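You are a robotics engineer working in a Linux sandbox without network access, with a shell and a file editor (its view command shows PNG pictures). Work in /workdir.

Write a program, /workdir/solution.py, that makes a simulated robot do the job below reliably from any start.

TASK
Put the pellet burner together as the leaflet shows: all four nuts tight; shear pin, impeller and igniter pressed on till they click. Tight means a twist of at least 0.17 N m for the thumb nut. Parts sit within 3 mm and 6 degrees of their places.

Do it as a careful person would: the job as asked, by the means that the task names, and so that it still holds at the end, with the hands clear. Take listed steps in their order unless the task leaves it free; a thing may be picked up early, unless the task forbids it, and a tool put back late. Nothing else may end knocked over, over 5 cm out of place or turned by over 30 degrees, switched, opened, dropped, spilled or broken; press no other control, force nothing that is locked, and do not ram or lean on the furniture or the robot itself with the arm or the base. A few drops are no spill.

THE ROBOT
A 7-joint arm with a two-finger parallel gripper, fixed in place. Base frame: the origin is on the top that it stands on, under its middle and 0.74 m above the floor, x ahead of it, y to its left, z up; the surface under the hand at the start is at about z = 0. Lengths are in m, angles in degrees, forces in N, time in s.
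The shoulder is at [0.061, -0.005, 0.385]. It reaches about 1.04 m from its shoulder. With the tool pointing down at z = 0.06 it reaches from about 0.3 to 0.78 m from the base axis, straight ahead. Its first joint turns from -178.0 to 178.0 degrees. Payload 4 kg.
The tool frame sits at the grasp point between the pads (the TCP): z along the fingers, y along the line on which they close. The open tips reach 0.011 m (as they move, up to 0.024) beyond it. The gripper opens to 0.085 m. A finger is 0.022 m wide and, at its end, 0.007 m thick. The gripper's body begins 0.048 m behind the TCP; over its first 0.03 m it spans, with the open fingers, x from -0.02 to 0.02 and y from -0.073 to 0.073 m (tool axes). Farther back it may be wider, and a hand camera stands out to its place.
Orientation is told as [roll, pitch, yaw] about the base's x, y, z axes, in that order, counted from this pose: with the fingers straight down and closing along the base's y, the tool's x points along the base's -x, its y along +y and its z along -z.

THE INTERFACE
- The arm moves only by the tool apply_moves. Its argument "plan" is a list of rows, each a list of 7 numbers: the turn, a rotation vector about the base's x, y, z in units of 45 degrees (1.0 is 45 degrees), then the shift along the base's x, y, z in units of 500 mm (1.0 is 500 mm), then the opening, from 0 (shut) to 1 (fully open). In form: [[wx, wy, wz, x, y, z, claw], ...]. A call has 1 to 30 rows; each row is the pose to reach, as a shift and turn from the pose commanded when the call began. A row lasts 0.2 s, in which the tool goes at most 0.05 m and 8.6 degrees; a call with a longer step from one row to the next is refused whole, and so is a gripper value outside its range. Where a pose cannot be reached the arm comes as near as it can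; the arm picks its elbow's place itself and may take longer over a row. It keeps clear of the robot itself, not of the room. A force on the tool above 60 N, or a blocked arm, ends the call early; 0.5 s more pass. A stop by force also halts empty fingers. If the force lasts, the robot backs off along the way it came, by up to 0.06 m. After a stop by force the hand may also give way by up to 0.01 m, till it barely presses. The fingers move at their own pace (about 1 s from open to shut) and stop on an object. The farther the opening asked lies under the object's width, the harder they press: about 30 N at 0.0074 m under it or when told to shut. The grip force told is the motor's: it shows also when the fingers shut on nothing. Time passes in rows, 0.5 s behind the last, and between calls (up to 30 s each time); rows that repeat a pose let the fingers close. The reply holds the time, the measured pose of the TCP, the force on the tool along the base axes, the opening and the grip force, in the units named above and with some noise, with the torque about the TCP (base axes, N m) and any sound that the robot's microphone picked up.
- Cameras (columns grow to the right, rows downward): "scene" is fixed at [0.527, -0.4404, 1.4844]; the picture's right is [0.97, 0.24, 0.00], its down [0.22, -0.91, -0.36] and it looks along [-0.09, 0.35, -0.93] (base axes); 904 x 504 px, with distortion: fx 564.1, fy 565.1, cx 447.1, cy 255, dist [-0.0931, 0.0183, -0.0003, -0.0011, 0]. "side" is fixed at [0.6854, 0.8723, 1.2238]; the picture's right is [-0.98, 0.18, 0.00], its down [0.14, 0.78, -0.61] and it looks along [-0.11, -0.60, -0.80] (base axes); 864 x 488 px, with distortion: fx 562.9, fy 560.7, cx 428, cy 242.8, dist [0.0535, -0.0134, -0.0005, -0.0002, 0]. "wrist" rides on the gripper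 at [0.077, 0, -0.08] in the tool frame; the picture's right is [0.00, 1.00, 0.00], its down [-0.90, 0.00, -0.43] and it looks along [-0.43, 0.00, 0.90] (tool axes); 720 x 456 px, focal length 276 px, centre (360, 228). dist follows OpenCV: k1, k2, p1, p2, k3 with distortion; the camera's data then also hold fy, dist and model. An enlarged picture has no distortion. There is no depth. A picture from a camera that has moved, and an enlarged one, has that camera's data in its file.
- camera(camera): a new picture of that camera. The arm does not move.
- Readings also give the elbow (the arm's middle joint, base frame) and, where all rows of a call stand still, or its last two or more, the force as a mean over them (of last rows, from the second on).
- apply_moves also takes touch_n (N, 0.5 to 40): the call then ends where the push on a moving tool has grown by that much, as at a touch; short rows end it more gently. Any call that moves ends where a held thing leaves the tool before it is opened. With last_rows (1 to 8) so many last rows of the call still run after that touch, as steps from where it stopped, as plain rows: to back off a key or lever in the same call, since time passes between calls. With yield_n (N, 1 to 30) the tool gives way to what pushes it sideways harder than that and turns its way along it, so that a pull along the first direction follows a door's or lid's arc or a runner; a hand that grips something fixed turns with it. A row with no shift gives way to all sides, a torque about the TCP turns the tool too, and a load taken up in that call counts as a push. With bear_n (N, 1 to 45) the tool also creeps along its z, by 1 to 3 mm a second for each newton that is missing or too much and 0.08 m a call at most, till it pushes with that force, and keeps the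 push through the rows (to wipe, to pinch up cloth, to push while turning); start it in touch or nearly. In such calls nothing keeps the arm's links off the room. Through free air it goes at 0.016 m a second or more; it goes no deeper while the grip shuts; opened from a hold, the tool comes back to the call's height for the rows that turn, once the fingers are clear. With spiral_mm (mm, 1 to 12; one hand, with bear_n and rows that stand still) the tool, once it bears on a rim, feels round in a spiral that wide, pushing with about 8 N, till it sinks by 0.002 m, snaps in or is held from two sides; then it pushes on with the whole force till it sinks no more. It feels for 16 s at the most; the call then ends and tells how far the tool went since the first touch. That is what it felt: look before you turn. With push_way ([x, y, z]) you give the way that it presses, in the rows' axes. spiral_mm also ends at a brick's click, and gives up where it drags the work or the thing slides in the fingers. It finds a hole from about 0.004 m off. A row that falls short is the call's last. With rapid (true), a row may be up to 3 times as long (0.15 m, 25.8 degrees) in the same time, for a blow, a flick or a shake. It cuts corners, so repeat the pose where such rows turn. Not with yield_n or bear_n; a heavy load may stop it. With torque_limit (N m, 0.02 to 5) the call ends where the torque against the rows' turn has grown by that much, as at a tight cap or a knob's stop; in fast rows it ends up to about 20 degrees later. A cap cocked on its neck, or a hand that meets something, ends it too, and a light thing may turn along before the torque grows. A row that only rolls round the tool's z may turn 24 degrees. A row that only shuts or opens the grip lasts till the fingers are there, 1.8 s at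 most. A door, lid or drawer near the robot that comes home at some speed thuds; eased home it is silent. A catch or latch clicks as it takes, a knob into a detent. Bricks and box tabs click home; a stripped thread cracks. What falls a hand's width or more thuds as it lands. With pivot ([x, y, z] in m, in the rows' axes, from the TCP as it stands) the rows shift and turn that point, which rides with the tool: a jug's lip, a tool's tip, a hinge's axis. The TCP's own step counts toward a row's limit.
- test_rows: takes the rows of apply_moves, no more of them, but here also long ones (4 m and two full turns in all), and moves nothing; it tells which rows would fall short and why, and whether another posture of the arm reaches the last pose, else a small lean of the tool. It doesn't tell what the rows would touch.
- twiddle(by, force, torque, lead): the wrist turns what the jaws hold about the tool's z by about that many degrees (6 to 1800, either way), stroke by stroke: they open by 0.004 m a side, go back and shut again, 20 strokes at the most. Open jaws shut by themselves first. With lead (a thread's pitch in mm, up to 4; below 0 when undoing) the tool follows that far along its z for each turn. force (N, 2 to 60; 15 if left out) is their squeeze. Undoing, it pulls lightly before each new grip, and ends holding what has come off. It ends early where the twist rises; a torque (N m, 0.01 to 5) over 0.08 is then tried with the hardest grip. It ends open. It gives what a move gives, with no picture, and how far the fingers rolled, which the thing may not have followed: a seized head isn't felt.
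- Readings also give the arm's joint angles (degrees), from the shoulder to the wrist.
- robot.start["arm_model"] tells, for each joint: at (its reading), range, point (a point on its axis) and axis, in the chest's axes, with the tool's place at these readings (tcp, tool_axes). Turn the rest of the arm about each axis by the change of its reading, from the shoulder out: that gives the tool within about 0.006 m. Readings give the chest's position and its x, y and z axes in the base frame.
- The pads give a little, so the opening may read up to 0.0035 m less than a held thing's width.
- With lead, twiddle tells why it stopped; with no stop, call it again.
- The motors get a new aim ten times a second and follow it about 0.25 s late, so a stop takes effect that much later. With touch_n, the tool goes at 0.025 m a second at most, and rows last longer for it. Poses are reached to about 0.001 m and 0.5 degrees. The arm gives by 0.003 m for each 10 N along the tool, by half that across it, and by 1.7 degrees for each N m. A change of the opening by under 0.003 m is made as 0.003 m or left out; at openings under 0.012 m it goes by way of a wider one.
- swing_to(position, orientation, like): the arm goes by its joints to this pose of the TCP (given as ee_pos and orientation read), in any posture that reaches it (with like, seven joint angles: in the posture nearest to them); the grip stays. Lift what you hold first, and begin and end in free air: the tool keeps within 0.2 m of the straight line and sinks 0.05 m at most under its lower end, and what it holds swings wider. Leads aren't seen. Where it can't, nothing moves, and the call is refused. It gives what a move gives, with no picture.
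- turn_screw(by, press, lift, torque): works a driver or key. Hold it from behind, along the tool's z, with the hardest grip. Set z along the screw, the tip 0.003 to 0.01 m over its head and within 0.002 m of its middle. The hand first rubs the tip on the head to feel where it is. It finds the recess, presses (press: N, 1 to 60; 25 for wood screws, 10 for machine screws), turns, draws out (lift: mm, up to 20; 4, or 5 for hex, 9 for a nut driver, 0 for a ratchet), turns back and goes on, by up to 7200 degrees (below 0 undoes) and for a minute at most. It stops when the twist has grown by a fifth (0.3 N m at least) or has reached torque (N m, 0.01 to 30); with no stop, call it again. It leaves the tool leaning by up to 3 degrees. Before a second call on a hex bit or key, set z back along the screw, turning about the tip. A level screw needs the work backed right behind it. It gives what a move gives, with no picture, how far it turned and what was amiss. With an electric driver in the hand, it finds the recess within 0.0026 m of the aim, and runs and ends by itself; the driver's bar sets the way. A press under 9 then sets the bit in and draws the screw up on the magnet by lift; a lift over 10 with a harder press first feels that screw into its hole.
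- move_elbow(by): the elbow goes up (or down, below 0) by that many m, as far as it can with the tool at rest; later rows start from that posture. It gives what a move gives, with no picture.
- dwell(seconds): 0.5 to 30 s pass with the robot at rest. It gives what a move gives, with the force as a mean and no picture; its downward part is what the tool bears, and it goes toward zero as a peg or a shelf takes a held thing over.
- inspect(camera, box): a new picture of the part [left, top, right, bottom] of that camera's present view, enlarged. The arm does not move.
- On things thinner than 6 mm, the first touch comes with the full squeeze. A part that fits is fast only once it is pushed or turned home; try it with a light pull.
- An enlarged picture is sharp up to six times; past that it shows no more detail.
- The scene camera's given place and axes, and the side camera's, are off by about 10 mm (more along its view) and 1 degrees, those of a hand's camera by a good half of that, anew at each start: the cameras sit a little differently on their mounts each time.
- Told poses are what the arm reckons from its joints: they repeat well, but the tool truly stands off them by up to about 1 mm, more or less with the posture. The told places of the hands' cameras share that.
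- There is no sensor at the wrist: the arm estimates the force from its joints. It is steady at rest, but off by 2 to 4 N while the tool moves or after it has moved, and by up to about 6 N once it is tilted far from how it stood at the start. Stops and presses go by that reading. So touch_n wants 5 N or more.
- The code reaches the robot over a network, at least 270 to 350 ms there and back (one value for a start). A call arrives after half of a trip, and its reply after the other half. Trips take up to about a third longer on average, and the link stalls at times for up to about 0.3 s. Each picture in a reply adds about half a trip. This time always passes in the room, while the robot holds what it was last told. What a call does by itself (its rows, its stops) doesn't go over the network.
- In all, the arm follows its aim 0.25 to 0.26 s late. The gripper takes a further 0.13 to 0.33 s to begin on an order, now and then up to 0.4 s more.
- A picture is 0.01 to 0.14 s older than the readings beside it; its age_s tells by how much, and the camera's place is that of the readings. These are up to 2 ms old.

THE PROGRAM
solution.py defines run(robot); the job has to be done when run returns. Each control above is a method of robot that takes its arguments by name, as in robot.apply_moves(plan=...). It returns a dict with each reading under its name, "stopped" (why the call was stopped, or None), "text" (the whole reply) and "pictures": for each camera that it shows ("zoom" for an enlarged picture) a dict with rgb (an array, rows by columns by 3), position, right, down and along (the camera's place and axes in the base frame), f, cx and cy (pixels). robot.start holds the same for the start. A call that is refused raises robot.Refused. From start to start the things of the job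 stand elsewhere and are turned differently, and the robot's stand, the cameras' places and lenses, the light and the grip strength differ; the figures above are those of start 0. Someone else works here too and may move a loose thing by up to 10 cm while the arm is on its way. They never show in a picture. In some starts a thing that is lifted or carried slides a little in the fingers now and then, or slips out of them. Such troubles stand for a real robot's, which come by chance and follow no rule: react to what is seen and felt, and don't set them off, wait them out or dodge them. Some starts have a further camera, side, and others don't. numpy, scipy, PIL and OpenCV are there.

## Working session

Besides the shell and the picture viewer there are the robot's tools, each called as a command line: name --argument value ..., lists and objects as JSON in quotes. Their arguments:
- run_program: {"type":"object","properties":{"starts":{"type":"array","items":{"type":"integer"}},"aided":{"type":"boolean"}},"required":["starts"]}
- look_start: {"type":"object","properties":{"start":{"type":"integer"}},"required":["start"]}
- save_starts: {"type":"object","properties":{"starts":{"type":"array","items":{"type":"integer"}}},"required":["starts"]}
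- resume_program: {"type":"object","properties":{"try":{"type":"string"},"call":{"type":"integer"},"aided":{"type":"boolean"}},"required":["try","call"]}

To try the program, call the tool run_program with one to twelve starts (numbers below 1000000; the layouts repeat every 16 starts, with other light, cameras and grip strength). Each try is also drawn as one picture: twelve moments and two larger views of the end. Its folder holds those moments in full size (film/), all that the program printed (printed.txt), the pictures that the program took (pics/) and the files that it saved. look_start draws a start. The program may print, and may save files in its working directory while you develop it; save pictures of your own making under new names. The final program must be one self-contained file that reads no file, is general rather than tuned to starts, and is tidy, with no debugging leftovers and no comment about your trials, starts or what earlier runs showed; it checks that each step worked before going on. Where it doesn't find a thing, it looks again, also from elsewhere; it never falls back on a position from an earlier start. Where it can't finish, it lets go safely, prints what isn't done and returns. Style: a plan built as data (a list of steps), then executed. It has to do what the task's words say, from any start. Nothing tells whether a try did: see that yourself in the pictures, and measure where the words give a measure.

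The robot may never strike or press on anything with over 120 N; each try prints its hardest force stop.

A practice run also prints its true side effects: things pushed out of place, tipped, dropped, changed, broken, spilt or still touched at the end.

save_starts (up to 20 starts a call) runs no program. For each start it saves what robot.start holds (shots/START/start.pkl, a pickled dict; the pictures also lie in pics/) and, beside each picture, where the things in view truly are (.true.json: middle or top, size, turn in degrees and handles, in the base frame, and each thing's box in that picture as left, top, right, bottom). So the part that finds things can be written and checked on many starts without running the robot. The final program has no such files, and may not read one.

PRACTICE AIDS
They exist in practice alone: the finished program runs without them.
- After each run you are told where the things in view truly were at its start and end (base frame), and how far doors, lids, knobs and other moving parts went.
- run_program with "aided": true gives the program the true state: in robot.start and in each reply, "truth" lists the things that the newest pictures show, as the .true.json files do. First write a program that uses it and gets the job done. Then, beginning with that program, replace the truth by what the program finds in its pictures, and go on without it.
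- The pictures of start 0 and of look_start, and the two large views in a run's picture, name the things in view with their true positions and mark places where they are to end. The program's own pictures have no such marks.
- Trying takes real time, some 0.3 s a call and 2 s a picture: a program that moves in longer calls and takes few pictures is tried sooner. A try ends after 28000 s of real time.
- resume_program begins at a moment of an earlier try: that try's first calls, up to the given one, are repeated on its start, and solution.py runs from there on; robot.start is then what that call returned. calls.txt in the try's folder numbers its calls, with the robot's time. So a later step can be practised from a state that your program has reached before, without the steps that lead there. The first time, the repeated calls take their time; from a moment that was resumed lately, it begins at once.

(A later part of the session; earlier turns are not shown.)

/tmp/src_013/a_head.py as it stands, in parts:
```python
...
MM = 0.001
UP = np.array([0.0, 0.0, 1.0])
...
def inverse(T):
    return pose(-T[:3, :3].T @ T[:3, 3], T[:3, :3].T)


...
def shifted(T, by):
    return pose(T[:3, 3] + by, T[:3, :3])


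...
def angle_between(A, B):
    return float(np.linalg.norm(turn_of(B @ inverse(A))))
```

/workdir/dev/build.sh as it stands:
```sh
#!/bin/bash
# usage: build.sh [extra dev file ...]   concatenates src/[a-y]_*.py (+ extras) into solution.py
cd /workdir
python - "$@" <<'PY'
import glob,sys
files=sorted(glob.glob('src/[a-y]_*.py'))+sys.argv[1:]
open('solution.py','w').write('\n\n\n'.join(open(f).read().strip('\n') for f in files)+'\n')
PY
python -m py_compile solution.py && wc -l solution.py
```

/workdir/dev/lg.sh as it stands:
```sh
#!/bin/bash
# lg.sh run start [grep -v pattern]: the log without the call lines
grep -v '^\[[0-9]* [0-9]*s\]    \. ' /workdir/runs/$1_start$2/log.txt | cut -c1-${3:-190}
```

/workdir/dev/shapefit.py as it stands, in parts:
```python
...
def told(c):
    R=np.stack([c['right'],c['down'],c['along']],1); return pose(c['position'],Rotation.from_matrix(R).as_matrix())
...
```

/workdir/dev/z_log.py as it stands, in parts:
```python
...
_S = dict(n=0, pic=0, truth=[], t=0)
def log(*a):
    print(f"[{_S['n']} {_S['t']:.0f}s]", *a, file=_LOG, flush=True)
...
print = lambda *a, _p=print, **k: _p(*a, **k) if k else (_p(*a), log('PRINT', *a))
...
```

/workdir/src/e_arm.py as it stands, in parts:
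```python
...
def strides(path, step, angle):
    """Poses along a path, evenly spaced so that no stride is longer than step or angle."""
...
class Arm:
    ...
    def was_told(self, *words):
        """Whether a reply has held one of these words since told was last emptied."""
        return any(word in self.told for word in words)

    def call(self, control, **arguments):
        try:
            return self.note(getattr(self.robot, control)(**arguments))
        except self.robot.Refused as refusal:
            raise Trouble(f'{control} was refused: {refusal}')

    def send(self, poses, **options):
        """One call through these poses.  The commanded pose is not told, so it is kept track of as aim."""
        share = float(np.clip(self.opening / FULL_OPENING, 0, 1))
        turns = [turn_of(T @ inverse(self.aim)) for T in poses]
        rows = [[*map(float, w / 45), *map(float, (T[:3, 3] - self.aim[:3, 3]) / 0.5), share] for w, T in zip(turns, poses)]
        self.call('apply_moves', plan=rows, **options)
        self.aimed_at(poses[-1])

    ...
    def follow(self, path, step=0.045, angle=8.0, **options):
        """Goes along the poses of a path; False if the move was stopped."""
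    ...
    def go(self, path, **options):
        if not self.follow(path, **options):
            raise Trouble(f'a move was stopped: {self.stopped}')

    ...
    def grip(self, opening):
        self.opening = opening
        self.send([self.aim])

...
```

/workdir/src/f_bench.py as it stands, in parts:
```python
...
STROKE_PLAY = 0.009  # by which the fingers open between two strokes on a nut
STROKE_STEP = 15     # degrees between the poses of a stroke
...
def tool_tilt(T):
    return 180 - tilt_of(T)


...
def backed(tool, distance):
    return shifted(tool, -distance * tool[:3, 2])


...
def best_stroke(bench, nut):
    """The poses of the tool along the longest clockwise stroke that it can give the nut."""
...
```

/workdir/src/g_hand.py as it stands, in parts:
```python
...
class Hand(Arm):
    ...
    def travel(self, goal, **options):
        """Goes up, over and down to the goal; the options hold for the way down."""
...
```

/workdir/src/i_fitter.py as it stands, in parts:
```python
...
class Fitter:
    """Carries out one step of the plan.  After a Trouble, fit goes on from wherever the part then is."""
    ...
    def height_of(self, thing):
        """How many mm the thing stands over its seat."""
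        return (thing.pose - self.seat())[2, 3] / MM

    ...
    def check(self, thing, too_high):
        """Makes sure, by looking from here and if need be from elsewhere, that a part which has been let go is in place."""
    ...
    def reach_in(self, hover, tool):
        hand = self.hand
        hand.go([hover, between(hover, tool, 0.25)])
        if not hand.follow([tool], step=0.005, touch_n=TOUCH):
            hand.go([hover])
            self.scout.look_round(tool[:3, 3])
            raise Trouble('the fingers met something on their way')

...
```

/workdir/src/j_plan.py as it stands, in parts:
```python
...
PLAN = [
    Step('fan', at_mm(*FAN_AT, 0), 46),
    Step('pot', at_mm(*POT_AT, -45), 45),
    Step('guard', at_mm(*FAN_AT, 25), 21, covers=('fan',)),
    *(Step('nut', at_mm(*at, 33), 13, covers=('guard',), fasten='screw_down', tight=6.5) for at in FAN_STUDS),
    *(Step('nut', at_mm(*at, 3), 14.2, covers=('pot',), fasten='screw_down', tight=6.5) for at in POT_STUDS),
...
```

```bash
cd /workdir; grep -h TORQUE runs/017_start*/log.txt | cut -c1-260; echo; awk '/FIT nut/{n++} n==1' runs/017_start0/log.txt | cut -c1-230 | tail -75
```

```text
[232 495s] TORQUE 0.6/0.3/0.18 1.2/1.1/0.17 1.8/1.6/0.29 2.4/2.4/0.09 3.0/3.2/0.21 3.6/3.6/0.08 4.2/4.2/0.18 4.8/5.0/0.26 5.4/5.3/0.10 6.0/6.1/0.28 6.6/6.4/0.29 7.2/7.2/0.20 released by 0.24
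[550 1348s] TORQUE 0.6/0.3/0.00 1.2/0.7/0.14 1.8/1.7/0.27 2.4/2.2/0.34 3.0/2.7/0.13 3.6/3.5/0.11 4.2/4.1/0.18 4.8/4.9/0.23 5.4/5.3/0.27 6.0/6.2/0.45 6.6/6.5/0.32 7.2/7.0/0.38 released by 0.33
[220 497s] TORQUE 0.6/0.3/0.14 1.2/1.2/0.14 1.8/1.5/0.16 2.4/2.4/0.15 3.0/2.7/0.18 3.6/3.6/0.18 4.2/4.0/0.22 4.8/4.8/0.24 5.4/5.3/0.21 6.0/6.0/0.18 6.6/6.8/0.23 7.2/7.1/0.17 released by 0.15
[526 1273s] TORQUE 0.6/0.3/0.13 1.2/0.8/0.20 1.8/1.7/0.11 2.4/2.1/0.12 3.0/3.0/0.14 3.6/3.5/0.18 4.2/4.3/0.01 4.8/4.7/0.03 5.4/5.5/0.13 6.0/5.9/0.10 6.6/6.7/0.08 7.2/7.1/-0.04 released by 0.04
[242 553s] TORQUE 0.6/0.3/0.07 1.2/0.7/0.14 1.8/1.5/0.21 2.4/2.2/0.31 3.0/2.6/0.12 3.6/3.5/0.35 4.2/4.3/0.38 4.8/4.6/0.15 5.4/5.4/0.33 6.0/5.8/0.17 6.6/6.6/0.16 7.2/7.0/0.38 released by 0.33
[572 1445s] TORQUE 0.6/0.3/0.16 1.2/1.1/0.11 1.8/1.8/0.23 2.4/2.6/0.23 3.0/3.0/0.19 3.6/3.8/0.15 4.2/4.2/0.10 4.8/4.9/0.12 5.4/5.3/0.09 6.0/6.1/0.27 6.6/6.8/0.31 7.2/7.2/0.29 released by 0.30
[233 511s] TORQUE 0.6/0.5/0.02 1.2/1.2/0.04 1.8/1.8/0.06 2.4/2.6/0.00 3.0/3.0/-0.03 3.6/3.6/-0.03 4.2/4.1/-0.09 4.8/5.1/0.09 5.4/5.4/0.04 6.0/5.9/0.10 6.6/6.9/-0.04 7.2/7.3/-0.09 released by 0.11
[585 1419s] TORQUE 0.6/0.4/0.06 1.2/1.2/0.12 1.8/1.8/0.11 2.4/2.5/0.13 3.0/2.9/0.12 3.6/3.6/0.00 4.2/4.2/0.10 4.8/4.7/0.10 5.4/5.6/-0.04 6.0/6.1/0.16 6.6/6.5/0.22 7.2/7.6/0.20 released by 0.09
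[240 559s] TORQUE 0.6/0.3/-0.02 1.2/1.1/0.17 1.8/1.6/0.02 2.4/2.3/0.11 3.0/3.0/0.23 3.6/3.4/0.04 4.2/4.2/0.14 4.8/4.8/0.14 5.4/5.6/0.18 6.0/6.2/0.06 6.6/6.7/0.16 7.2/7.2/0.13 released by 0.35
[586 1489s] TORQUE 0.6/0.3/0.09 1.2/0.8/0.18 1.8/1.6/0.06 2.4/2.1/0.04 3.0/3.0/0.19 3.6/3.5/0.10 4.2/4.3/0.15 4.8/4.7/-0.03 5.4/5.5/0.09 6.0/5.9/0.10 6.6/6.6/0.09 7.2/7.5/0.12 released by 0.33
[260 530s] TORQUE 0.6/0.3/0.07 1.2/0.8/0.10 1.8/1.7/0.10 2.4/2.1/0.08 3.0/3.0/0.07 3.6/3.4/0.08 4.2/4.2/0.03 4.8/4.6/0.05 5.4/5.5/0.09 6.0/5.9/0.02 6.6/6.7/0.05 7.2/7.2/0.07 released by 0.09
[540 1283s] TORQUE 0.6/0.4/0.06 1.2/1.2/0.06 1.8/1.7/0.06 2.4/2.3/-0.01 3.0/3.1/-0.02 3.6/3.5/-0.02 4.2/4.0/-0.05 4.8/5.1/0.06 5.4/5.6/0.07 6.0/6.1/0.16 6.6/6.7/0.08 7.2/7.2/0.14 released by 0.03

[161 304s]    . apply_moves 1  p [493.2  22.1 132.6] F [2. 0. 2.] Mz 0.05 w 33.6 g 0 q [ 46  68  80 110 -72  73 -13]  mean force: [1.82, -0.53, 0.67]
[162 309s]    . apply_moves 19  p [492.9  21.5 133.1] F [0. 1. 1.] Mz -0.07 w 33.6 g 0 q [ 39  53  59 110 -58  53 128]  
[163 310s]    . apply_moves 1  p [493.4  21.6 133.2] F [0. 1. 1.] Mz -0.09 w 25.0 g 30 q [ 39  53  59 110 -58  53 128]  mean force: [-0.16, 0.6, 0.91]
[164 317s]    . apply_moves 7 {'torque_limit': 0.27} p [493.7  22.5 132.7] F [4. 0. 1.] Mz 0.04 w 25.0 g 30 q [ 47  68  81 110 -73  74 -13]  
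[165 318s]    . apply_moves 1  p [492.7  22.2 133. ] F [2. 1. 1.] Mz -0.03 w 33.6 g 0 q [ 47  68  81 110 -72  74 -13]  mean force: [2.11, 0.68, 0.88]
[166 322s]    . apply_moves 19  p [493.   21.5 132.2] F [-1.  0.  2.] Mz 0.12 w 33.6 g 0 q [ 40  54  61 110 -60  55 129]  
[167 324s]    . apply_moves 1  p [493.4  21.6 132.3] F [-0. -0.  2.] Mz 0.11 w 23.0 g 30 q [ 40  54  61 110 -60  55 129]  mean force: [-0.63, 0.07, 2.16]
[168 328s]    . apply_moves 7 {'torque_limit': 0.27} p [493.6  22.5 131.9] F [1. 3. 2.] Mz -0.01 w 23.0 g 29 q [ 47  70  82 110 -73  76 -12]  
[169 329s]    . apply_moves 1  p [493.   21.1 131.9] F [-1.  1.  1.] Mz -0.01 w 33.3 g 0 q [ 47  70  82 110 -73  76 -12]  mean force: [-0.49, 1.68, 1.49]
[170 333s]    . apply_moves 19  p [493.4  22.3 131.5] F [-2. -0.  0.] Mz -0.01 w 33.3 g 0 q [ 41  55  63 110 -61  57 130]  
[171 335s]    . apply_moves 1  p [493.7  22.2 131.6] F [-2. -2.  0.] Mz -0.03 w 25.0 g 29 q [ 41  55  63 110 -62  56 130]  mean force: [-2.07, -1.1, 0.53]
[172 338s]    . apply_moves 7 {'torque_limit': 0.27} p [493.8  22.3 131.3] F [ 3. -0.  2.] Mz -0.04 w 25.0 g 30 q [ 47  71  83 110 -74  76 -12]  
[173 340s]    . apply_moves 1  p [493.4  22.3 132. ] F [ 1. -1.  2.] Mz 0.05 w 33.6 g 0 q [ 47  70  83 110 -74  76 -12]  mean force: [1.83, -0.44, 1.88]
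[174 344s]    . apply_moves 19  p [493.3  22.2 131.6] F [-1.  0.  2.] Mz 0.03 w 33.6 g 0 q [ 42  57  65 110 -62  58 131]  
[175 346s]    . apply_moves 1  p [493.8  22.2 131.7] F [ 1. -0.  2.] Mz 0.04 w 25.0 g 30 q [ 42  57  65 110 -62  58 131]  mean force: [0.08, 0.16, 2.2]
[176 349s]    . apply_moves 7 {'torque_limit': 0.27} p [493.8  22.3 131.4] F [2. 0. 1.] Mz -0.04 w 25.0 g 30 q [ 47  71  84 110 -75  78 -11]  
[177 351s]    . apply_moves 1  p [492.6  22.1 131.4] F [-2.  1.  0.] Mz 0.01 w 33.6 g 0 q [ 47  71  84 111 -75  78 -11]  mean force: [0.0, 0.67, 0.15]
[178 355s]    . apply_moves 19  p [493.   21.7 130.2] F [ 1. -0.  1.] Mz 0.07 w 33.6 g 0 q [ 42  58  66 110 -64  60 132]  
[179 357s]    . apply_moves 1  p [493.4  21.6 130.5] F [ 2. -1.  2.] Mz 0.12 w 23.0 g 30 q [ 42  58  66 110 -64  60 132]  mean force: [1.59, -0.52, 1.36]
[180 360s]    . apply_moves 7 {'torque_limit': 0.27} p [493.7  22.6 130.2] F [2. 1. 2.] Mz 0.12 w 23.0 g 29 q [ 47  72  84 110 -75  79 -11]  
[181 362s]    . apply_moves 1  p [492.9  21.5 130.7] F [0. 0. 2.] Mz 0.08 w 33.3 g 0 q [ 47  72  84 111 -75  79 -11]  mean force: [0.57, 0.71, 0.8]
[182 366s]    . apply_moves 19  p [493.   22.3 130.5] F [-0.  1.  1.] Mz -0.01 w 33.3 g 0 q [ 43  59  68 110 -66  62 133]  
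[183 368s]    . apply_moves 1  p [493.8  22.4 130.8] F [1. 0. 2.] Mz -0.08 w 25.0 g 29 q [ 44  59  68 110 -66  62 133]  mean force: [0.06, 0.43, 1.44]
[184 374s]    . apply_moves 7 {'torque_limit': 0.27} p [493.9  22.2 130.5] F [2. 1. 3.] Mz 0.00 w 25.0 g 30 q [ 48  73  86 110 -76  80 -11]  
[185 375s]    . apply_moves 1  p [492.8  22.1 130.5] F [-2.  0.  3.] Mz -0.01 w 33.6 g 0 q [ 48  73  86 111 -76  80 -10]  mean force: [-0.26, 0.66, 2.74]
[186 380s]    . apply_moves 19  p [492.8  22.6 130.3] F [-1.  0.  0.] Mz 0.03 w 33.6 g 0 q [ 44  61  70 110 -67  63 134]  
[187 382s]    . apply_moves 1  p [493.8  22.3 130.4] F [2. 0. 0.] Mz 0.09 w 25.0 g 30 q [ 44  61  70 110 -67  63 134]  mean force: [0.27, 0.15, 0.29]
[188 385s]    . apply_moves 7 {'torque_limit': 0.27} p [493.9  22.  130.1] F [5. 3. 2.] Mz 0.12 w 25.0 g 30 q [ 48  74  86 111 -76  81 -10]  
[189 386s]    . apply_moves 1  p [492.4  21.8 130. ] F [1. 2. 2.] Mz -0.01 w 33.6 g 0 q [ 48  74  86 111 -76  81 -11]  mean force: [2.25, 1.99, 1.86]
[190 391s]    . apply_moves 19  p [492.8  21.7 129.3] F [ 0. -2.  1.] Mz 0.12 w 33.6 g 0 q [ 44  62  72 110 -68  65 134]  
[191 392s]    . apply_moves 1  p [493.7  21.8 129.3] F [ 3. -2.  1.] Mz 0.14 w 23.0 g 30 q [ 45  62  72 110 -68  65 134]  mean force: [1.9, -2.31, 0.97]
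[192 396s]    . apply_moves 7 {'torque_limit': 0.27} p [493.6  22.5 128.8] F [2. 1. 2.] Mz 0.08 w 23.0 g 30 q [ 48  75  87 110 -77  82 -11]  
[193 397s]    . apply_moves 1  p [493.2  22.1 129.2] F [-1.  1.  1.] Mz -0.01 w 33.3 g 0 q [ 48  75  87 110 -77  82 -11]  mean force: [0.36, 1.02, 0.5]
[194 402s]    . apply_moves 19  p [492.9  22.1 129.9] F [-1. -1.  0.] Mz 0.07 w 33.3 g 0 q [ 45  64  74 110 -69  67 135]  
[195 404s]    . apply_moves 1  p [493.6  22.  129.6] F [ 2. -1.  1.] Mz 0.03 w 25.0 g 30 q [ 45  64  74 110 -69  67 135]  mean force: [0.23, -0.93, 0.48]
[196 410s]    . apply_moves 30 {'torque_limit': 0.27} p [493.4  22.5 129.3] F [ 2. -0.  1.] Mz 0.05 w 25.0 g 30 q [ 48  73  85 111 -76  80  21]  
[197 413s]    . apply_moves 8 {'torque_limit': 0.27} p [493.6  22.7 129.2] F [0. 2. 0.] Mz 0.23 w 25.0 g 30 q [ 48  75  87 111 -77  82 -10]  
[198 414s]    . apply_moves 1  p [492.5  22.3 129.1] F [-2.  2.  0.] Mz 0.13 w 33.6 g 0 q [ 48  75  87 111 -77  82 -10]  mean force: [-0.77, 1.87, 0.08]
[199 419s]    . apply_moves 19  p [492.9  21.6 128.5] F [ 0.  0. -1.] Mz 0.03 w 33.6 g 0 q [ 45  64  74 111 -70  67 136]  
[200 420s]    . apply_moves 1  p [493.6  21.5 128.6] F [ 3.  0. -0.] Mz 0.04 w 25.0 g 30 q [ 45  64  74 110 -70  67 136]  mean force: [2.01, 0.01, -0.85]
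[201 427s]    . apply_moves 30 {'torque_limit': 0.27} p [493.3  22.5 128.4] F [3. 0. 1.] Mz 0.01 w 25.0 g 30 q [ 48  73  85 110 -76  80  20]  
[202 429s]    . apply_moves 8 {'torque_limit': 0.27} p [493.6  22.6 128.3] F [2. 3. 1.] Mz 0.04 w 25.0 g 30 q [ 48  76  87 110 -77  83 -10]  
[203 431s]    . apply_moves 1  p [493.1  21.4 129.3] F [-0.  1.  0.] Mz 0.10 w 33.6 g 0 q [ 48  75  88 110 -77  83 -10]  mean force: [0.47, 1.93, -0.54]
[204 435s]    . apply_moves 19  p [493.2  21.9 128.7] F [-1.  0.  1.] Mz 0.02 w 33.6 g 0 q [ 45  64  74 110 -70  68 136]  
[205 437s]    . apply_moves 1  p [493.7  21.5 128.8] F [ 2. -0.  1.] Mz -0.09 w 23.0 g 30 q [ 45  64  74 110 -70  68 135]  mean force: [0.41, 0.13, 0.66]
[206 448s]    . apply_moves 30 {'torque_limit': 0.27} p [493.1  22.5 128.5] F [-1.  4.  2.] Mz 0.06 w 23.0 g 30 q [ 47  73  85 110 -76  80  21]  
[207 450s]    . apply_moves 8 {'torque_limit': 0.27} p [493.4  22.7 128.4] F [0. 4. 2.] Mz 0.07 w 23.0 g 30 q [ 48  76  88 110 -77  83 -10]  
[208 452s]    . apply_moves 1  p [493.4  22.7 128.3] F [-0.  0.  1.] Mz 0.05 w 33.3 g 0 q [ 48  76  88 110 -77  83 -10]  mean force: [-0.52, 0.56, 1.48]
[209 456s]    . apply_moves 19  p [492.7  21.4 127.9] F [ 2. -0.  2.] Mz 0.08 w 33.3 g 0 q [ 45  64  74 111 -70  68 136]  
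[210 458s]    . apply_moves 1  p [493.6  21.3 128.4] F [ 4. -0.  2.] Mz 0.03 w 25.0 g 30 q [ 45  64  75 111 -70  68 136]  mean force: [2.91, -0.11, 1.94]
[211 465s]    . apply_moves 30 {'torque_limit': 0.27} p [493.1  22.2 128.3] F [ 1. -0.  2.] Mz -0.14 w 23.0 g 30 q [ 47  71  83 110 -75  77  53] STOP stopped in row 23: the torque grew by the amount asked; the commanded pose is no
[212 466s]    . apply_moves 1  p [493.1  22.2 128.3] F [ 1. -1.  1.] Mz -0.01 w 33.3 g 0 q [ 47  71  83 110 -75  77  54]  mean force: [0.98, -0.93, 1.4]
[213 469s]    . apply_moves 12  p [493.5  22.3 127.8] F [-0. -1.  1.] Mz -0.06 w 33.3 g 0 q [ 45  64  74 110 -70  68 136]  
[214 471s]    . apply_moves 1  p [493.8  22.3 127.7] F [ 2. -2.  1.] Mz 0.02 w 23.7 g 30 q [ 45  64  74 110 -70  68 136]  mean force: [0.75, -1.52, 1.04]
[215 472s]    . apply_moves 30 {'torque_limit': 0.27} p [493.9  22.4 127.7] F [1. 0. 3.] Mz 0.04 w 23.0 g 30 q [ 45  65  75 110 -70  69 131] STOP stopped in row 3: the torque grew by the amount asked; the commanded pose is now the
[216 474s]    . apply_moves 1  p [493.9  22.4 127.6] F [ 0. -0.  2.] Mz 0.10 w 33.3 g 0 q [ 45  65  75 110 -70  69 131]  mean force: [0.46, 0.01, 2.6]
[217 475s]    . apply_moves 1  p [493.9  22.4 153.1] F [ 2. -2.  0.] Mz -0.09 w 33.3 g 0 q [ 46  62  77 110 -67  70 129]  
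[217 475s] screw_down vs-truth [-0.33  0.68  0.4 ] yaw 0 tilt 0 
[218 476s]    . apply_moves 1  p [493.9  21.8 127.1] F [0. 0. 2.] Mz 0.09 w 33.3 g 0 q [ 45  64  74 110 -70  68 130]  
[219 477s]    . apply_moves 1  p [493.9  22.  127.6] F [-1.  0.  2.] Mz 0.10 w 23.0 g 29 q [ 45  64  74 110 -70  68 131]  mean force: [-0.12, 0.24, 1.69]
[220 478s]    . apply_moves 3  p [493.9  22.  127.6] F [-0.  0.  2.] Mz 0.28 w 23.0 g 30 q [ 45  64  74 110 -70  68 130]  mean force: [-0.21, -0.05, 1.91]
[221 480s]    . apply_moves 3  p [493.9  22.  127.6] F [-1.  1.  2.] Mz 0.27 w 23.0 g 30 q [ 45  64  74 110 -70  68 129]  mean force: [-0.17, 0.55, 1.76]
[222 481s]    . apply_moves 3  p [493.9  22.  127.6] F [0. 1. 2.] Mz 0.39 w 23.0 g 30 q [ 45  64  74 110 -70  68 129]  mean force: [-0.08, 0.61, 1.82]
[223 483s]    . apply_moves 3  p [493.9  22.  127.6] F [1. 0. 1.] Mz 0.19 w 23.0 g 30 q [ 45  64  74 110 -70  68 128]  mean force: [-0.15, 0.81, 1.76]
[224 484s]    . apply_moves 3  p [493.9  22.  127.6] F [0. 1. 1.] Mz 0.31 w 23.0 g 30 q [ 45  65  75 110 -70  68 128]  mean force: [-0.58, 1.09, 1.52]
[225 486s]    . apply_moves 3  p [493.9  22.  127.6] F [0. 0. 1.] Mz 0.18 w 23.0 g 30 q [ 45  65  75 110 -70  68 127]  mean force: [-0.4, 1.07, 1.47]
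[226 487s]    . apply_moves 3  p [493.9  22.  127.6] F [-0.  0.  1.] Mz 0.28 w 23.0 g 30 q [ 45  65  75 110 -70  68 126]  mean force: [-0.33, 0.89, 1.64]
[227 488s]    . apply_moves 3  p [494.   22.  127.6] F [-2.  2.  2.] Mz 0.36 w 23.0 g 30 q [ 45  65  75 110 -70  68 126]  mean force: [-0.59, 0.96, 1.87]
[228 490s]    . apply_moves 3  p [493.9  22.  127.6] F [0. 0. 1.] Mz 0.20 w 23.0 g 30 q [ 45  65  75 110 -70  68 126]  mean force: [0.05, 1.05, 1.57]
[229 491s]    . apply_moves 3  p [493.9  22.  127.5] F [0. 1. 2.] Mz 0.38 w 23.0 g 30 q [ 45  65  75 110 -70  68 125]  mean force: [0.01, 0.64, 1.81]
[230 492s]    . apply_moves 3  p [493.9  22.  127.5] F [0. 1. 2.] Mz 0.39 w 23.0 g 30 q [ 45  65  75 110 -70  68 125]  mean force: [-0.02, 0.73, 1.82]
[231 494s]    . apply_moves 3  p [493.9  22.  127.5] F [-0.  1.  1.] Mz 0.30 w 23.0 g 30 q [ 45  65  75 110 -70  69 124]  mean force: [0.03, 0.6, 1.44]
[232 495s]    . apply_moves 1  p [493.9  22.  127.5] F [0. 1. 1.] Mz 0.06 w 34.6 g 0 q [ 45  65  75 110 -70  69 123]  mean force: [0.26, 0.89, 0.87]
[232 495s] TORQUE 0.6/0.3/0.18 1.2/1.1/0.17 1.8/1.6/0.29 2.4/2.4/0.09 3.0/3.2/0.21 3.6/3.6/0.08 4.2/4.2/0.18 4.8/5.0/0.26 5.4/5.3/0.10 6.0/6.1/0.28 6.6/6.4/0.29 7.2/7.2/0.20 released by 0.24
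[233 496s]    . apply_moves 1  p [493.8  22.4 153. ] F [-1.  0. -1.] Mz -0.07 w 34.6 g 0 q [ 46  63  78 110 -67  71 122]  
```

```bash
cd /workdir; grep -h twiddle runs/009*/log.txt runs/01[0-3]*/log.txt | cut -c1-520 | head -24; ls runs/017_start0; cat runs/017_start0/printed.txt | tail -30
```

```text
[121 285s]    . twiddle  {'by': 1800, 'force': 15, 'torque': 0.25, 'lead': 1.0} p [493.4  22.2 132.5] F [-1. -1.  3.] w 36.5 g 0 q [  36   50   53  109  -54   50 -164]  mean force: [-1.03, -0.83, 3.49] | fingers rolled: 930.0 | strokes: 6
[122 358s]    . twiddle  {'by': 1800, 'force': 15, 'torque': 0.25, 'lead': 1.0} p [493.2  22.  130.5] F [-0. -1.  1.] w 35.2 g 0 q [  35   50   52  110  -55   50 -162]  mean force: [-0.43, -0.48, 0.76] | fingers rolled: 900.0 | strokes: 6
[123 420s]    . twiddle  {'by': 1800, 'force': 15, 'torque': 0.25, 'lead': 1.0} p [493.3  21.7 130.2] F [ 0. -0. -1.] w 35.2 g 0 q [ 11  40  13 109 -18  34 -38] STOP the twist at the wrist rose to the torque asked for mean force: [-0.05, -0.51, -1.3] | fingers rolled: 553.0 | strokes: 6 | stopped: the twist at the wrist rose to the torque asked for
[143 512s]    . twiddle  {'by': 1800, 'force': 15, 'torque': 0.25, 'lead': 1.0} p [493.6 -47.4 133.9] F [1. 1. 0.] w 36.5 g 0 q [  28   50   54  110  -55   50 -163]  mean force: [0.91, 0.73, 0.1] | fingers rolled: 940.0 | strokes: 6
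[144 585s]    . twiddle  {'by': 1800, 'force': 15, 'torque': 0.25, 'lead': 1.0} p [493.4 -47.  132.2] F [0. 0. 1.] w 35.2 g 0 q [  29   51   55  110  -56   50 -163]  mean force: [0.27, -0.04, 0.74] | fingers rolled: 900.0 | strokes: 6
[145 639s]    . twiddle  {'by': 1800, 'force': 15, 'torque': 0.25, 'lead': 1.0} p [493.2 -46.7 131.7] F [0. 0. 2.] w 35.5 g 0 q [  28   49   52  111  -54   46 -148] STOP the twist at the wrist rose to the torque asked for mean force: [0.58, 0.15, 1.53] | fingers rolled: 514.0 | strokes: 5 | stopped: the twist at the wrist rose to the torque asked for
[166 735s]    . twiddle  {'by': 1800, 'force': 15, 'torque': 0.25, 'lead': 1.0} p [388.9 -94.6 104. ] F [-1.  0.  2.] w 35.2 g 0 q [  19   48   52  128  -68   39 -161]  mean force: [-0.72, -0.01, 1.72] | fingers rolled: 950.0 | strokes: 6
[167 807s]    . twiddle  {'by': 1800, 'force': 15, 'torque': 0.25, 'lead': 1.0} p [389.5 -95.  101.6] F [-0. -0.  2.] w 35.2 g 0 q [  20   49   52  128  -68   40 -162]  mean force: [-0.61, -0.19, 1.94] | fingers rolled: 900.0 | strokes: 6
[168 870s]    . twiddle  {'by': 1800, 'force': 15, 'torque': 0.25, 'lead': 1.0} p [388.9 -94.9 100.5] F [-1. -2.  1.] w 35.2 g 0 q [ -3  39  18 127 -36  19 -40] STOP the twist at the wrist rose to the torque asked for mean force: [-1.0, -2.24, 0.66] | fingers rolled: 553.0 | strokes: 6 | stopped: the twist at the wrist rose to the torque asked for
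[121 299s]    . twiddle  {'by': 1800, 'force': 15, 'torque': 0.25, 'lead': 1.0} p [334.8 -36.  133.1] F [-1.  1. -1.] w 35.3 g 0 q [  32   42   58  138  -66   39 -161]  mean force: [-1.37, 0.25, -1.34] | fingers rolled: 960.0 | strokes: 6
[122 359s]    . twiddle  {'by': 1800, 'force': 15, 'torque': 0.25, 'lead': 1.0} p [334.1 -37.  132.7] F [-0.  0. -1.] w 35.3 g 0 q [  31   42   57  138  -66   38 -160]  mean force: [-0.21, 0.94, -0.72] | fingers rolled: 720.0 | strokes: 5
[123 419s]    . twiddle  {'by': 1800, 'force': 15, 'torque': 0.25, 'lead': 1.0} p [334.9 -36.4 132.4] F [-1.  2. -0.] w 35.3 g 0 q [  31   42   57  138  -66   38 -161]  mean force: [-0.63, 1.79, -0.6] | fingers rolled: 720.0 | strokes: 5
[124 441s]    . twiddle  {'by': 1800, 'force': 15, 'torque': 0.25, 'lead': 1.0} p [334.8 -36.1 132.4] F [-1. -1. -1.] w 35.3 g 0 q [  4  31  17 137 -33  17 -38] STOP the twist at the wrist rose to the torque asked for mean force: [-1.04, -0.7, -1.01] | fingers rolled: 12.0 | strokes: 2 | stopped: the twist at the wrist rose to the torque asked for
[144 534s]    . twiddle  {'by': 1800, 'force': 15, 'torque': 0.25, 'lead': 1.0} p [383.3 -84.9 133.7] F [-0. -1. -1.] w 35.3 g 0 q [  24   45   57  129  -63   42 -156]  mean force: [-0.21, -0.91, -0.77] | fingers rolled: 940.0 | strokes: 6
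[145 607s]    . twiddle  {'by': 1800, 'force': 15, 'torque': 0.25, 'lead': 1.0} p [383.1 -84.7 131.7] F [ 0. -0. -0.] w 35.3 g 0 q [  25   46   59  129  -64   43 -166]  mean force: [0.23, -0.26, -0.46] | fingers rolled: 910.0 | strokes: 6
[146 670s]    . twiddle  {'by': 1800, 'force': 15, 'torque': 0.25, 'lead': 1.0} p [383.1 -84.4 130.2] F [-1.  1. -0.] w 35.3 g 0 q [ -1  34  19 129 -30  20 -38] STOP the twist at the wrist rose to the torque asked for mean force: [-1.16, 0.94, -0.13] | fingers rolled: 543.0 | strokes: 6 | stopped: the twist at the wrist rose to the torque asked for
[166 766s]    . twiddle  {'by': 1800, 'force': 15, 'torque': 0.25, 'lead': 1.0} p [ 342.7 -192.3  103.6] F [-1.  1. -1.] w 35.3 g 0 q [   2   49   54  128  -70   41 -157]  mean force: [-0.88, 0.94, -0.82] | fingers rolled: 950.0 | strokes: 6
[167 838s]    . twiddle  {'by': 1800, 'force': 15, 'torque': 0.25, 'lead': 1.0} p [ 342.5 -191.3  101.5] F [ 0.  1. -2.] w 35.3 g 0 q [   3   49   53  128  -70   40 -158]  mean force: [0.06, 1.38, -1.88] | fingers rolled: 900.0 | strokes: 6
[168 901s]    . twiddle  {'by': 1800, 'force': 15, 'torque': 0.25, 'lead': 1.0} p [ 342.8 -192.2   99.9] F [ 0.  0. -1.] w 35.3 g 0 q [-20  40  20 128 -41  19 -32] STOP the twist at the wrist rose to the torque asked for mean force: [0.24, 0.02, -1.23] | fingers rolled: 553.0 | strokes: 6 | stopped: the twist at the wrist rose to the torque asked for
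[188 993s]    . twiddle  {'by': 1800, 'force': 15, 'torque': 0.25, 'lead': 1.0} p [ 221.2 -195.4  115.1] F [-1.  2.  0.] w 0.0 g 34 q [ -14   44   52  136  -59   38 -112] STOP the grip shut on nothing mean force: [-0.82, 1.99, 0.31] | fingers rolled: 741.0 | strokes: 5 | stopped: the grip shut on nothing
[132 322s]    . twiddle  {'by': 1800, 'force': 15, 'torque': 0.25, 'lead': 1.0} p [331.4  68.6 133.6] F [-1.  1.  1.] w 35.2 g 0 q [  50   39   53  138  -66   35 -159]  mean force: [-0.96, 1.23, 1.33] | fingers rolled: 950.0 | strokes: 6
[133 395s]    . twiddle  {'by': 1800, 'force': 15, 'torque': 0.25, 'lead': 1.0} p [331.7  68.5 132.4] F [-2.  2.  2.] w 35.2 g 0 q [  49   39   52  138  -66   34 -160]  mean force: [-1.92, 1.42, 1.73] | fingers rolled: 900.0 | strokes: 6
[134 457s]    . twiddle  {'by': 1800, 'force': 15, 'torque': 0.25, 'lead': 1.0} p [330.8  68.9 132.1] F [-1.  2. -0.] w 35.2 g 0 q [ 22  30  12 138 -31  15 -41] STOP the twist at the wrist rose to the torque asked for mean force: [-1.06, 2.07, -0.43] | fingers rolled: 553.0 | strokes: 6 | stopped: the twist at the wrist rose to the torque asked for
[152 546s]    . twiddle  {'by': 1800, 'force': 15, 'torque': 0.25, 'lead': 1.0} p [400.3  69.  133.7] F [-2.  2.  1.] w 35.2 g 0 q [  49   45   56  126  -60   43 -166]  mean force: [-1.99, 1.6, 1.1] | fingers rolled: 950.0 | strokes: 6
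calls.txt
film
film.png
log.txt
pics
printed.txt
snap_120.pkl
snap_233.pkl
snap_328.pkl
snap_424.pkl
snap_51.pkl
snap_551.pkl
snap_598.pkl
snap_622.pkl
snap_647.pkl
snap_687.pkl
snap_712.pkl
snap_734.pkl
snap_74.pkl
snap_755.pkl
snap_782.pkl
snap_805.pkl
snap_806.pkl
snap_97.pkl
solution.py
nut: the nut is not seen in the fingers
The burner is put together.
```

```bash
cd /workdir; python - <<'E'
import json,glob
f=sorted(glob.glob('shots/0/**/*.true.json',recursive=True))[0]
d=json.load(open(f))
t=d['things'] if isinstance(d,dict) else d
for x in t:
    if 'nut' in x['name']: print(x)
E
sed -n 1,400p runs/017_start0/calls.txt | sed -n 205,222p | cut -c1-200; grep -n "stopped in row" runs/017_start0/log.txt | head -3 | cut -c1-600
```

```text
{'name': 'thumb nut', 'centre': [0.336, -0.418, 0.012], 'size': [0.025, 0.025, 0.023], 'yaw': -100.0, 'tilt': 0, 'foot_top_z': [0.0, 0.023], 'box': [371, 433, 380, 444]}
{'name': 'thumb nut', 'centre': [0.277, -0.334, 0.012], 'size': [0.025, 0.025, 0.023], 'yaw': -35.0, 'tilt': 0, 'foot_top_z': [0.0, 0.023], 'box': [358, 393, 368, 404]}
{'name': 'thumb nut', 'centre': [0.249, -0.075, 0.012], 'size': [0.025, 0.025, 0.023], 'yaw': 116.0, 'tilt': 0, 'foot_top_z': [0.0, 0.023], 'box': [377, 297, 386, 306]}
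{'name': 'thumb nut', 'centre': [0.205, -0.429, 0.012], 'size': [0.025, 0.025, 0.023], 'yaw': -177.0, 'tilt': 0, 'foot_top_z': [0.0, 0.023], 'box': [319, 423, 330, 433]}
205 436.8 s apply_moves
206 447.6 s apply_moves
207 450.0 s apply_moves
208 451.8 s apply_moves
209 456.4 s apply_moves
210 457.8 s apply_moves
211 464.6 s apply_moves
212 466.0 s apply_moves
213 469.4 s apply_moves
214 470.9 s apply_moves
215 472.3 s apply_moves
216 473.7 s apply_moves
217 474.7 s apply_moves
218 475.7 s apply_moves
219 477.1 s apply_moves
220 478.5 s apply_moves
221 479.9 s apply_moves
222 481.3 s apply_moves
51:[71 143s]    . apply_moves 18 {'touch_n': 6.0} p [492.9 -12.7  87.6] F [-1.  1.  1.] Mz 0.19 w 60.2 g 30 q [ -1  45   1 109  -1  26 -42] STOP stopped in row 18: touch
77:[94 184s]    . apply_moves 17 {'touch_n': 6.0} p [346.3 -51.2  82.6] F [ 0.  1. -0.] Mz 0.18 w 62.1 g 30 q [ -6  41   2 132   5  12  18] STOP stopped in row 17: touch
103:[117 223s]    . apply_moves 9 {'touch_n': 6.0} p [492.5 -12.3 106.5] F [ 0. -2.  3.] Mz 0.22 w 60.2 g 30 q [  0  43   2 109  -2  28 -42] STOP stopped in row 9: touch
```

```bash
cd /workdir; dev/lg.sh 017 3 200 | head -70
```

```text
[12 33s] set_up (297.5 -180.3 60.0 | [0. 0.] -89.9) mount [ 2.89 -6.18 -3.6 ] [-0.42  0.18  0.21] cpu 2
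[46 102s] refit impeller 1.15 (450.5 15.4 -0.2 | [-0.  -0.1] 43.0) d[-1.23  0.84 -0.99] r[ 0.5  -0.11 -0.28] vs-truth [-0.46  0.35 -0.25] yaw 0 tilt 0 
[49 107s] refit auger 0.99 (468.1 -448.2 13.8 | [ 1.2 -0.1] -93.0) d[ 0.66 -0.43 -2.52] r[-0.67 -1.13 -2.37] vs-truth [-1.11  0.65 -0.08] yaw 0 tilt 0 
[81 141s] survey stations 10 rest:1.40 nut:1.10 bearing:1.09 fan:1.07 guard:1.01 cover:0.99 stand:0.98 igniter:1.00 pin:1.00 spreader:0.98 funnel:0.97 nut:0.93 nut:0.92 pot:0.85 motor:0.84 impeller:1.
[81 141s] FIT fan snap 81
[81 141s] choose == fan hold (4.9 -0.0 29.6 | [  0. -20.] 180.0) w 60 cost 1.7 open 74 
[85 152s] refit fan 1.11 (203.6 88.4 -0.1 | [-0.2  0.2] 27.0) d[ 0.1   1.39 -0.33] r[ 0.47 -1.26  0.46] vs-truth [-0.4   0.41 -0.52] yaw 0 tilt 0 
[90 161s] gauge d[-0.04 -0.21 -0.08] r[ 0.27 -0.   -0.06] m [0.7  0.94] vs-truth [0.11 0.18 0.39] yaw -0 tilt 0 
[91 163s] PRINT fan: a move was stopped: stopped in row 2: the held thing left the tool; the commanded pose is now the measured one
[94 167s] refit fan 0.23 (203.0 87.4 135.4 | [-0.  0.] 26.9) d[0. 0. 0.] r[0. 0. 0.] vs-truth [  6.01  -2.55 135.  ] yaw -44 tilt 0 
[100 170s] refit motor 0.97 (370.4 123.2 -0.4 | [-0.   0.1] 28.6) d[ 0.11  1.36 -0.01] r[0.27 0.04 0.  ] vs-truth [ 0.42  0.39 -0.13] yaw -0 tilt 0 
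[100 170s] look_round [203.01  87.45 148.  ] 
[100 170s] FIT fan snap 100
[100 170s] choose == fan hold (-2.9 0.0 1.6 | [169.1  -0.  -61.6] -0.0) w 60 cost 3.3 open 74 
[105 181s] refit fan 1.22 (196.7 91.0 25.0 | [179.8  -0.    1. ] -109.6) d[0.23 0.51 0.9 ] r[-0.33 -0.02 -0.32] vs-truth [-0.38  0.93 -0.56] yaw -1 tilt 0 
[110 190s] gauge d[-0.34 -0.33  0.34] r[-0.21  0.26  0.14] m [0.76 0.93] vs-truth [ 0.25  1.28 -0.37] yaw 0 tilt 0 
[116 213s] sink by 28.0 -> -30.1 off [ 94.95 531.39] 
[119 216s] refit fan 1.35 (453.3 370.9 29.6 | [ 3.6 89.8 -3.6] -55.5) d[ 0.02 -0.31 -0.26] r[-0.13  0.1  -0.01] vs-truth [-0.47  0.99 -0.34] yaw 35 tilt 90 
[119 216s] lay_aside  cpu 2
[119 216s] choose == fan hold (-3.3 0.0 29.2 | [  0. -45.] -0.0) w 60 cost 3.7 open 74 
[125 237s] refit fan 1.21 (465.9 347.9 29.6 | [-13.   88.8  12.8] 103.4) d[ 12.68 -23.04  -0.02] r[  0.06  -0.58 179.96] vs-truth [-0.33 -0.2  -0.29] yaw 14 tilt 90 
[131 248s] PRINT fan: the fingers did not close on the fan
[131 248s] FIT fan snap 131
[131 248s] choose == fan hold (-2.3 0.0 29.6 | [  0. -40.] -0.0) w 60 cost 3.7 open 74 
[137 270s] refit fan 1.35 (454.2 359.0 29.8 | [ 12.3  89.2 -12.2] -56.6) d[-11.76  11.08   0.24] r[ -0.08  -0.51 167.97] vs-truth [ 0.03  0.95 -0.12] yaw 13 tilt 90 
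[143 286s] PRINT fan: the fingers did not close on the fan
[143 286s] FIT fan snap 143
[143 286s] choose == fan hold (-3.3 0.0 29.2 | [  0. -45.] -0.0) w 60 cost 3.7 open 74 
[146 289s] refit fan 0.66 (476.2 361.2 30.2 | [-11.6  88.9  11.5] 97.6) d[21.98  2.27  0.38] r[   0.09    0.57 -175.5 ] vs-truth [-13.62  -6.12   0.34] yaw 15 tilt 90 
[152 306s] PRINT fan: the fingers did not close on the fan
[152 306s] FIT fan snap 152
[152 306s] choose == fan hold (-3.3 0.0 29.2 | [  0. -45.] -0.0) w 60 cost 3.7 open 74 
[155 308s] refit fan 0.65 (498.4 361.2 29.6 | [ 67.2  70.5 -67. ] -15.0) d[22.23  0.02 -0.67] r[ -0.34  -0.7  145.58] vs-truth [-5.25  1.93 -0.45] yaw -9 tilt 90 
[155 308s] PRINT fan: the fan needs another hold
[155 308s] FIT fan snap 155
[155 308s] choose == fan hold (-3.3 2.7 28.9 | [-15.9 -43.4  -6.4] 11.7) w 60 cost 5.7 open 81 
[161 332s] refit fan 1.31 (498.4 334.5 29.6 | [-63.3  72.8  63.2] -4.0) d[  0.   -26.79   0.05] r[ -0.45   0.08 179.98] vs-truth [ 0.05 -0.22 -0.4 ] yaw 2 tilt 90 
[161 332s] PRINT fan: the fan needs another hold
[161 332s] FIT fan snap 161
[161 332s] choose == fan hold (-9.0 1.9 22.0 | [ 27.5  50.  -13.2] -156.2) w 60 cost 6.8 open 85 
[167 345s] refit fan 1.28 (503.9 359.7 29.9 | [ 16.8  88.6 -16.7] -80.9) d[ 5.45 25.25  0.28] r[ -0.26   0.4  179.93] vs-truth [ 0.18  0.4  -0.07] yaw 15 tilt 90 
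[167 345s] PRINT fan: the fan needs another hold
[167 345s] FIT fan snap 167
[167 345s] choose == fan hold (-20.3 2.7 28.9 | [-15.9 -43.4  -6.4] 11.7) w 60 cost 6.4 open 81 
[173 358s] refit fan 1.28 (498.6 334.4 29.6 | [-32.7  85.5  32.5] 36.0) d[ -5.3  -25.27  -0.33] r[ -0.32   0.2  179.96] vs-truth [ 0.23 -0.24 -0.42] yaw 42 tilt 90 
[173 358s] PRINT fan: the fan needs another hold
[173 358s] FIT fan snap 173
[173 358s] choose == fan hold (-9.0 1.9 22.0 | [ 27.5  50.  -13.2] -156.2) w 60 cost 6.7 open 85 
[179 371s] refit fan 1.27 (503.6 359.8 29.8 | [ 13.4  89.  -13.3] -85.2) d[ 5.02 25.35  0.3 ] r[   0.29   -0.21 -179.97] vs-truth [-0.1   0.48 -0.1 ] yaw 11 tilt 90 
[179 371s] PRINT fan: the fan needs another hold
[179 371s] FIT fan snap 179
[179 371s] choose == fan hold (-20.3 2.7 28.9 | [-15.9 -43.4  -6.4] 11.7) w 60 cost 6.4 open 81 
[185 384s] refit fan 1.28 (498.6 334.7 29.5 | [-44.9  81.5  44.8] 20.2) d[ -4.95 -25.14  -0.31] r[ -0.31   0.3  180.  ] vs-truth [ 0.29 -0.03 -0.44] yaw 26 tilt 90 
[185 384s] PRINT fan: the fan needs another hold
[185 384s] FIT fan snap 185
[185 384s] choose == fan hold (-9.0 1.9 22.0 | [ 27.5  50.  -13.2] -156.2) w 60 cost 6.7 open 85 
[191 397s] refit fan 1.28 (503.8 359.7 30.0 | [ 12.2  89.2 -12.2] -86.6) d[ 5.19 25.03  0.46] r[   0.29   -0.25 -179.96] vs-truth [0.15 0.37 0.05] yaw 9 tilt 90 
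[191 397s] PRINT fan: the fan needs another hold
[191 397s] FIT fan snap 191
[191 397s] choose == fan hold (-20.3 2.7 28.9 | [-15.9 -43.4  -6.4] 11.7) w 60 cost 6.4 open 81 
[197 410s] refit fan 1.28 (498.3 334.4 29.5 | [-41.6  82.7  41.4] 24.5) d[ -5.53 -25.26  -0.5 ] r[ -0.27   0.24 179.94] vs-truth [-0.04 -0.26 -0.47] yaw 31 tilt 90 
[197 410s] PRINT fan: the fan needs another hold
[197 410s] FIT fan snap 197
[197 410s] choose == fan hold (-9.0 1.9 22.0 | [ 27.5  50.  -13.2] -156.2) w 60 cost 6.7 open 85 
[203 423s] refit fan 1.28 (503.9 359.8 30.0 | [ 14.   89.  -13.9] -84.4) d[ 5.61 25.42  0.54] r[   0.29   -0.28 -179.97] vs-truth [0.23 0.53 0.1 ] yaw 12 tilt 90 
[203 423s] PRINT fan: the fan needs another hold
[203 423s] FIT fan snap 203
[203 423s] choose == fan hold (-20.3 2.7 28.9 | [-15.9 -43.4  -6.4] 11.7) w 60 cost 6.4 open 81 
[209 436s] refit fan 1.28 (498.4 334.3 29.4 | [-43.4  82.1  43.3] 22.1) d[ -5.5  -25.54  -0.61] r[ -0.27   0.3  179.96] vs-truth [ 0.07 -0.39 -0.55] yaw 28 tilt 90 
[209 436s] PRINT fan: the fan needs another hold
```

```bash
cd /workdir; cat > dev/z_nutexp.py <<'E'
PLAN[:] = [s for s in PLAN if s.part == 'pot' or (s.part == 'nut' and s.covers == ('pot',))]
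def _strokes(self, nut, until):
    hand, stroke = self.hand, best_stroke(self.bench, nut)
    opening, plain = nut.kind.grips[0].width * MM + STROKE_PLAY, tool_tilt(stroke[0]) < 1
    height, sunk = self.height_of(nut), 0.0
    log('NUT height %.2f plain %s stroke %d' % (height, plain, STROKE_STEP * (len(stroke) - 1)))
    hand.travel(backed(stroke[0], 0.03)); hand.grip(opening)
    self.reach_in(backed(stroke[0], 0.03), stroke[0])
    def back():
        poses = [shifted(T, -min(sunk, height + 0.5) * MM * UP) for T in stroke]
        if angle_between(hand.aim, poses[0]) > 2:
            hand.go(poses[round(angle_between(hand.aim, poses[0]) / STROKE_STEP)::-1])
        return poses
    while sunk < until:
        poses = back()
        hand.grip(0.0)
        hand.follow([hand.aim @ inverse(poses[0]) @ T for T in poses[1:]], angle=22 if plain else 8)
        sunk += angle_between(hand.tool, poses[0]) / 360
        hand.grip(opening)
    def static(n, step, total):
        nonlocal sunk
        for _ in range(n):
            poses = back(); hand.grip(0.0); hand.told = ''
            rows, M0 = [], hand.reply['moment'][2]
            path = strides([hand.aim @ inverse(poses[0]) @ T for T in poses], 1, step)
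            done = 0
            for T in path:
                hand.send([T]); done += step
                rows.append('%.2f%s' % (hand.reply['moment'][2], '' if hand.width < 0.0236 else '*' if hand.width > 0.0244 else '+'))
                if hand.was_told('heard'): rows.append('HEARD ' + hand.told[hand.told.index('heard'):][:40].replace('\n', ' ')); hand.told = ''
                if done >= total: break
            M1 = hand.reply['moment'][2]
            log('CURVE from %.0f deg step %d M0 %.2f:' % (sunk * 360, step, M0), ' '.join(rows))
            sunk += angle_between(hand.tool, poses[0]) / 360
            hand.grip(opening)
            log('   released by %.2f' % (M1 - hand.reply['moment'][2]))
    return back, static, opening
def _screw(self, nut):
    hand = self.hand
    n = _S['nuts'] = _S.get('nuts', 0) + 1
    back, static, opening = _strokes(self, nut, 4.6 if n == 1 else 5.0)
    if n == 1:
        static(7, 6, 999)
    else:
        for _ in range(12):
            back(); hand.grip(0.0)
            try: hand.call('twiddle', by=80, force=15, torque=0.3, lead=1.0)
            except Trouble as e: log('TWIDDLE', e); break
            hand.opening = hand.width
            log('TWIDDLE', hand.stopped, hand.reply.get('fingers rolled'), hand.reply.get('strokes'), hand.joints, hand.tool[2, 3])
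            if hand.stopped: break
        hand.grip(opening)
        static(1, 2, 60)
    hand.go([backed(hand.aim, 0.025)])
    nut.pose = shifted(nut.pose, -self.height_of(nut) * MM * UP)
    self.check(nut, 6)
Fitter.screw_down = _screw
E
dev/build.sh dev/z_log.py dev/z_nutexp.py
```

```text
2347 solution.py
```

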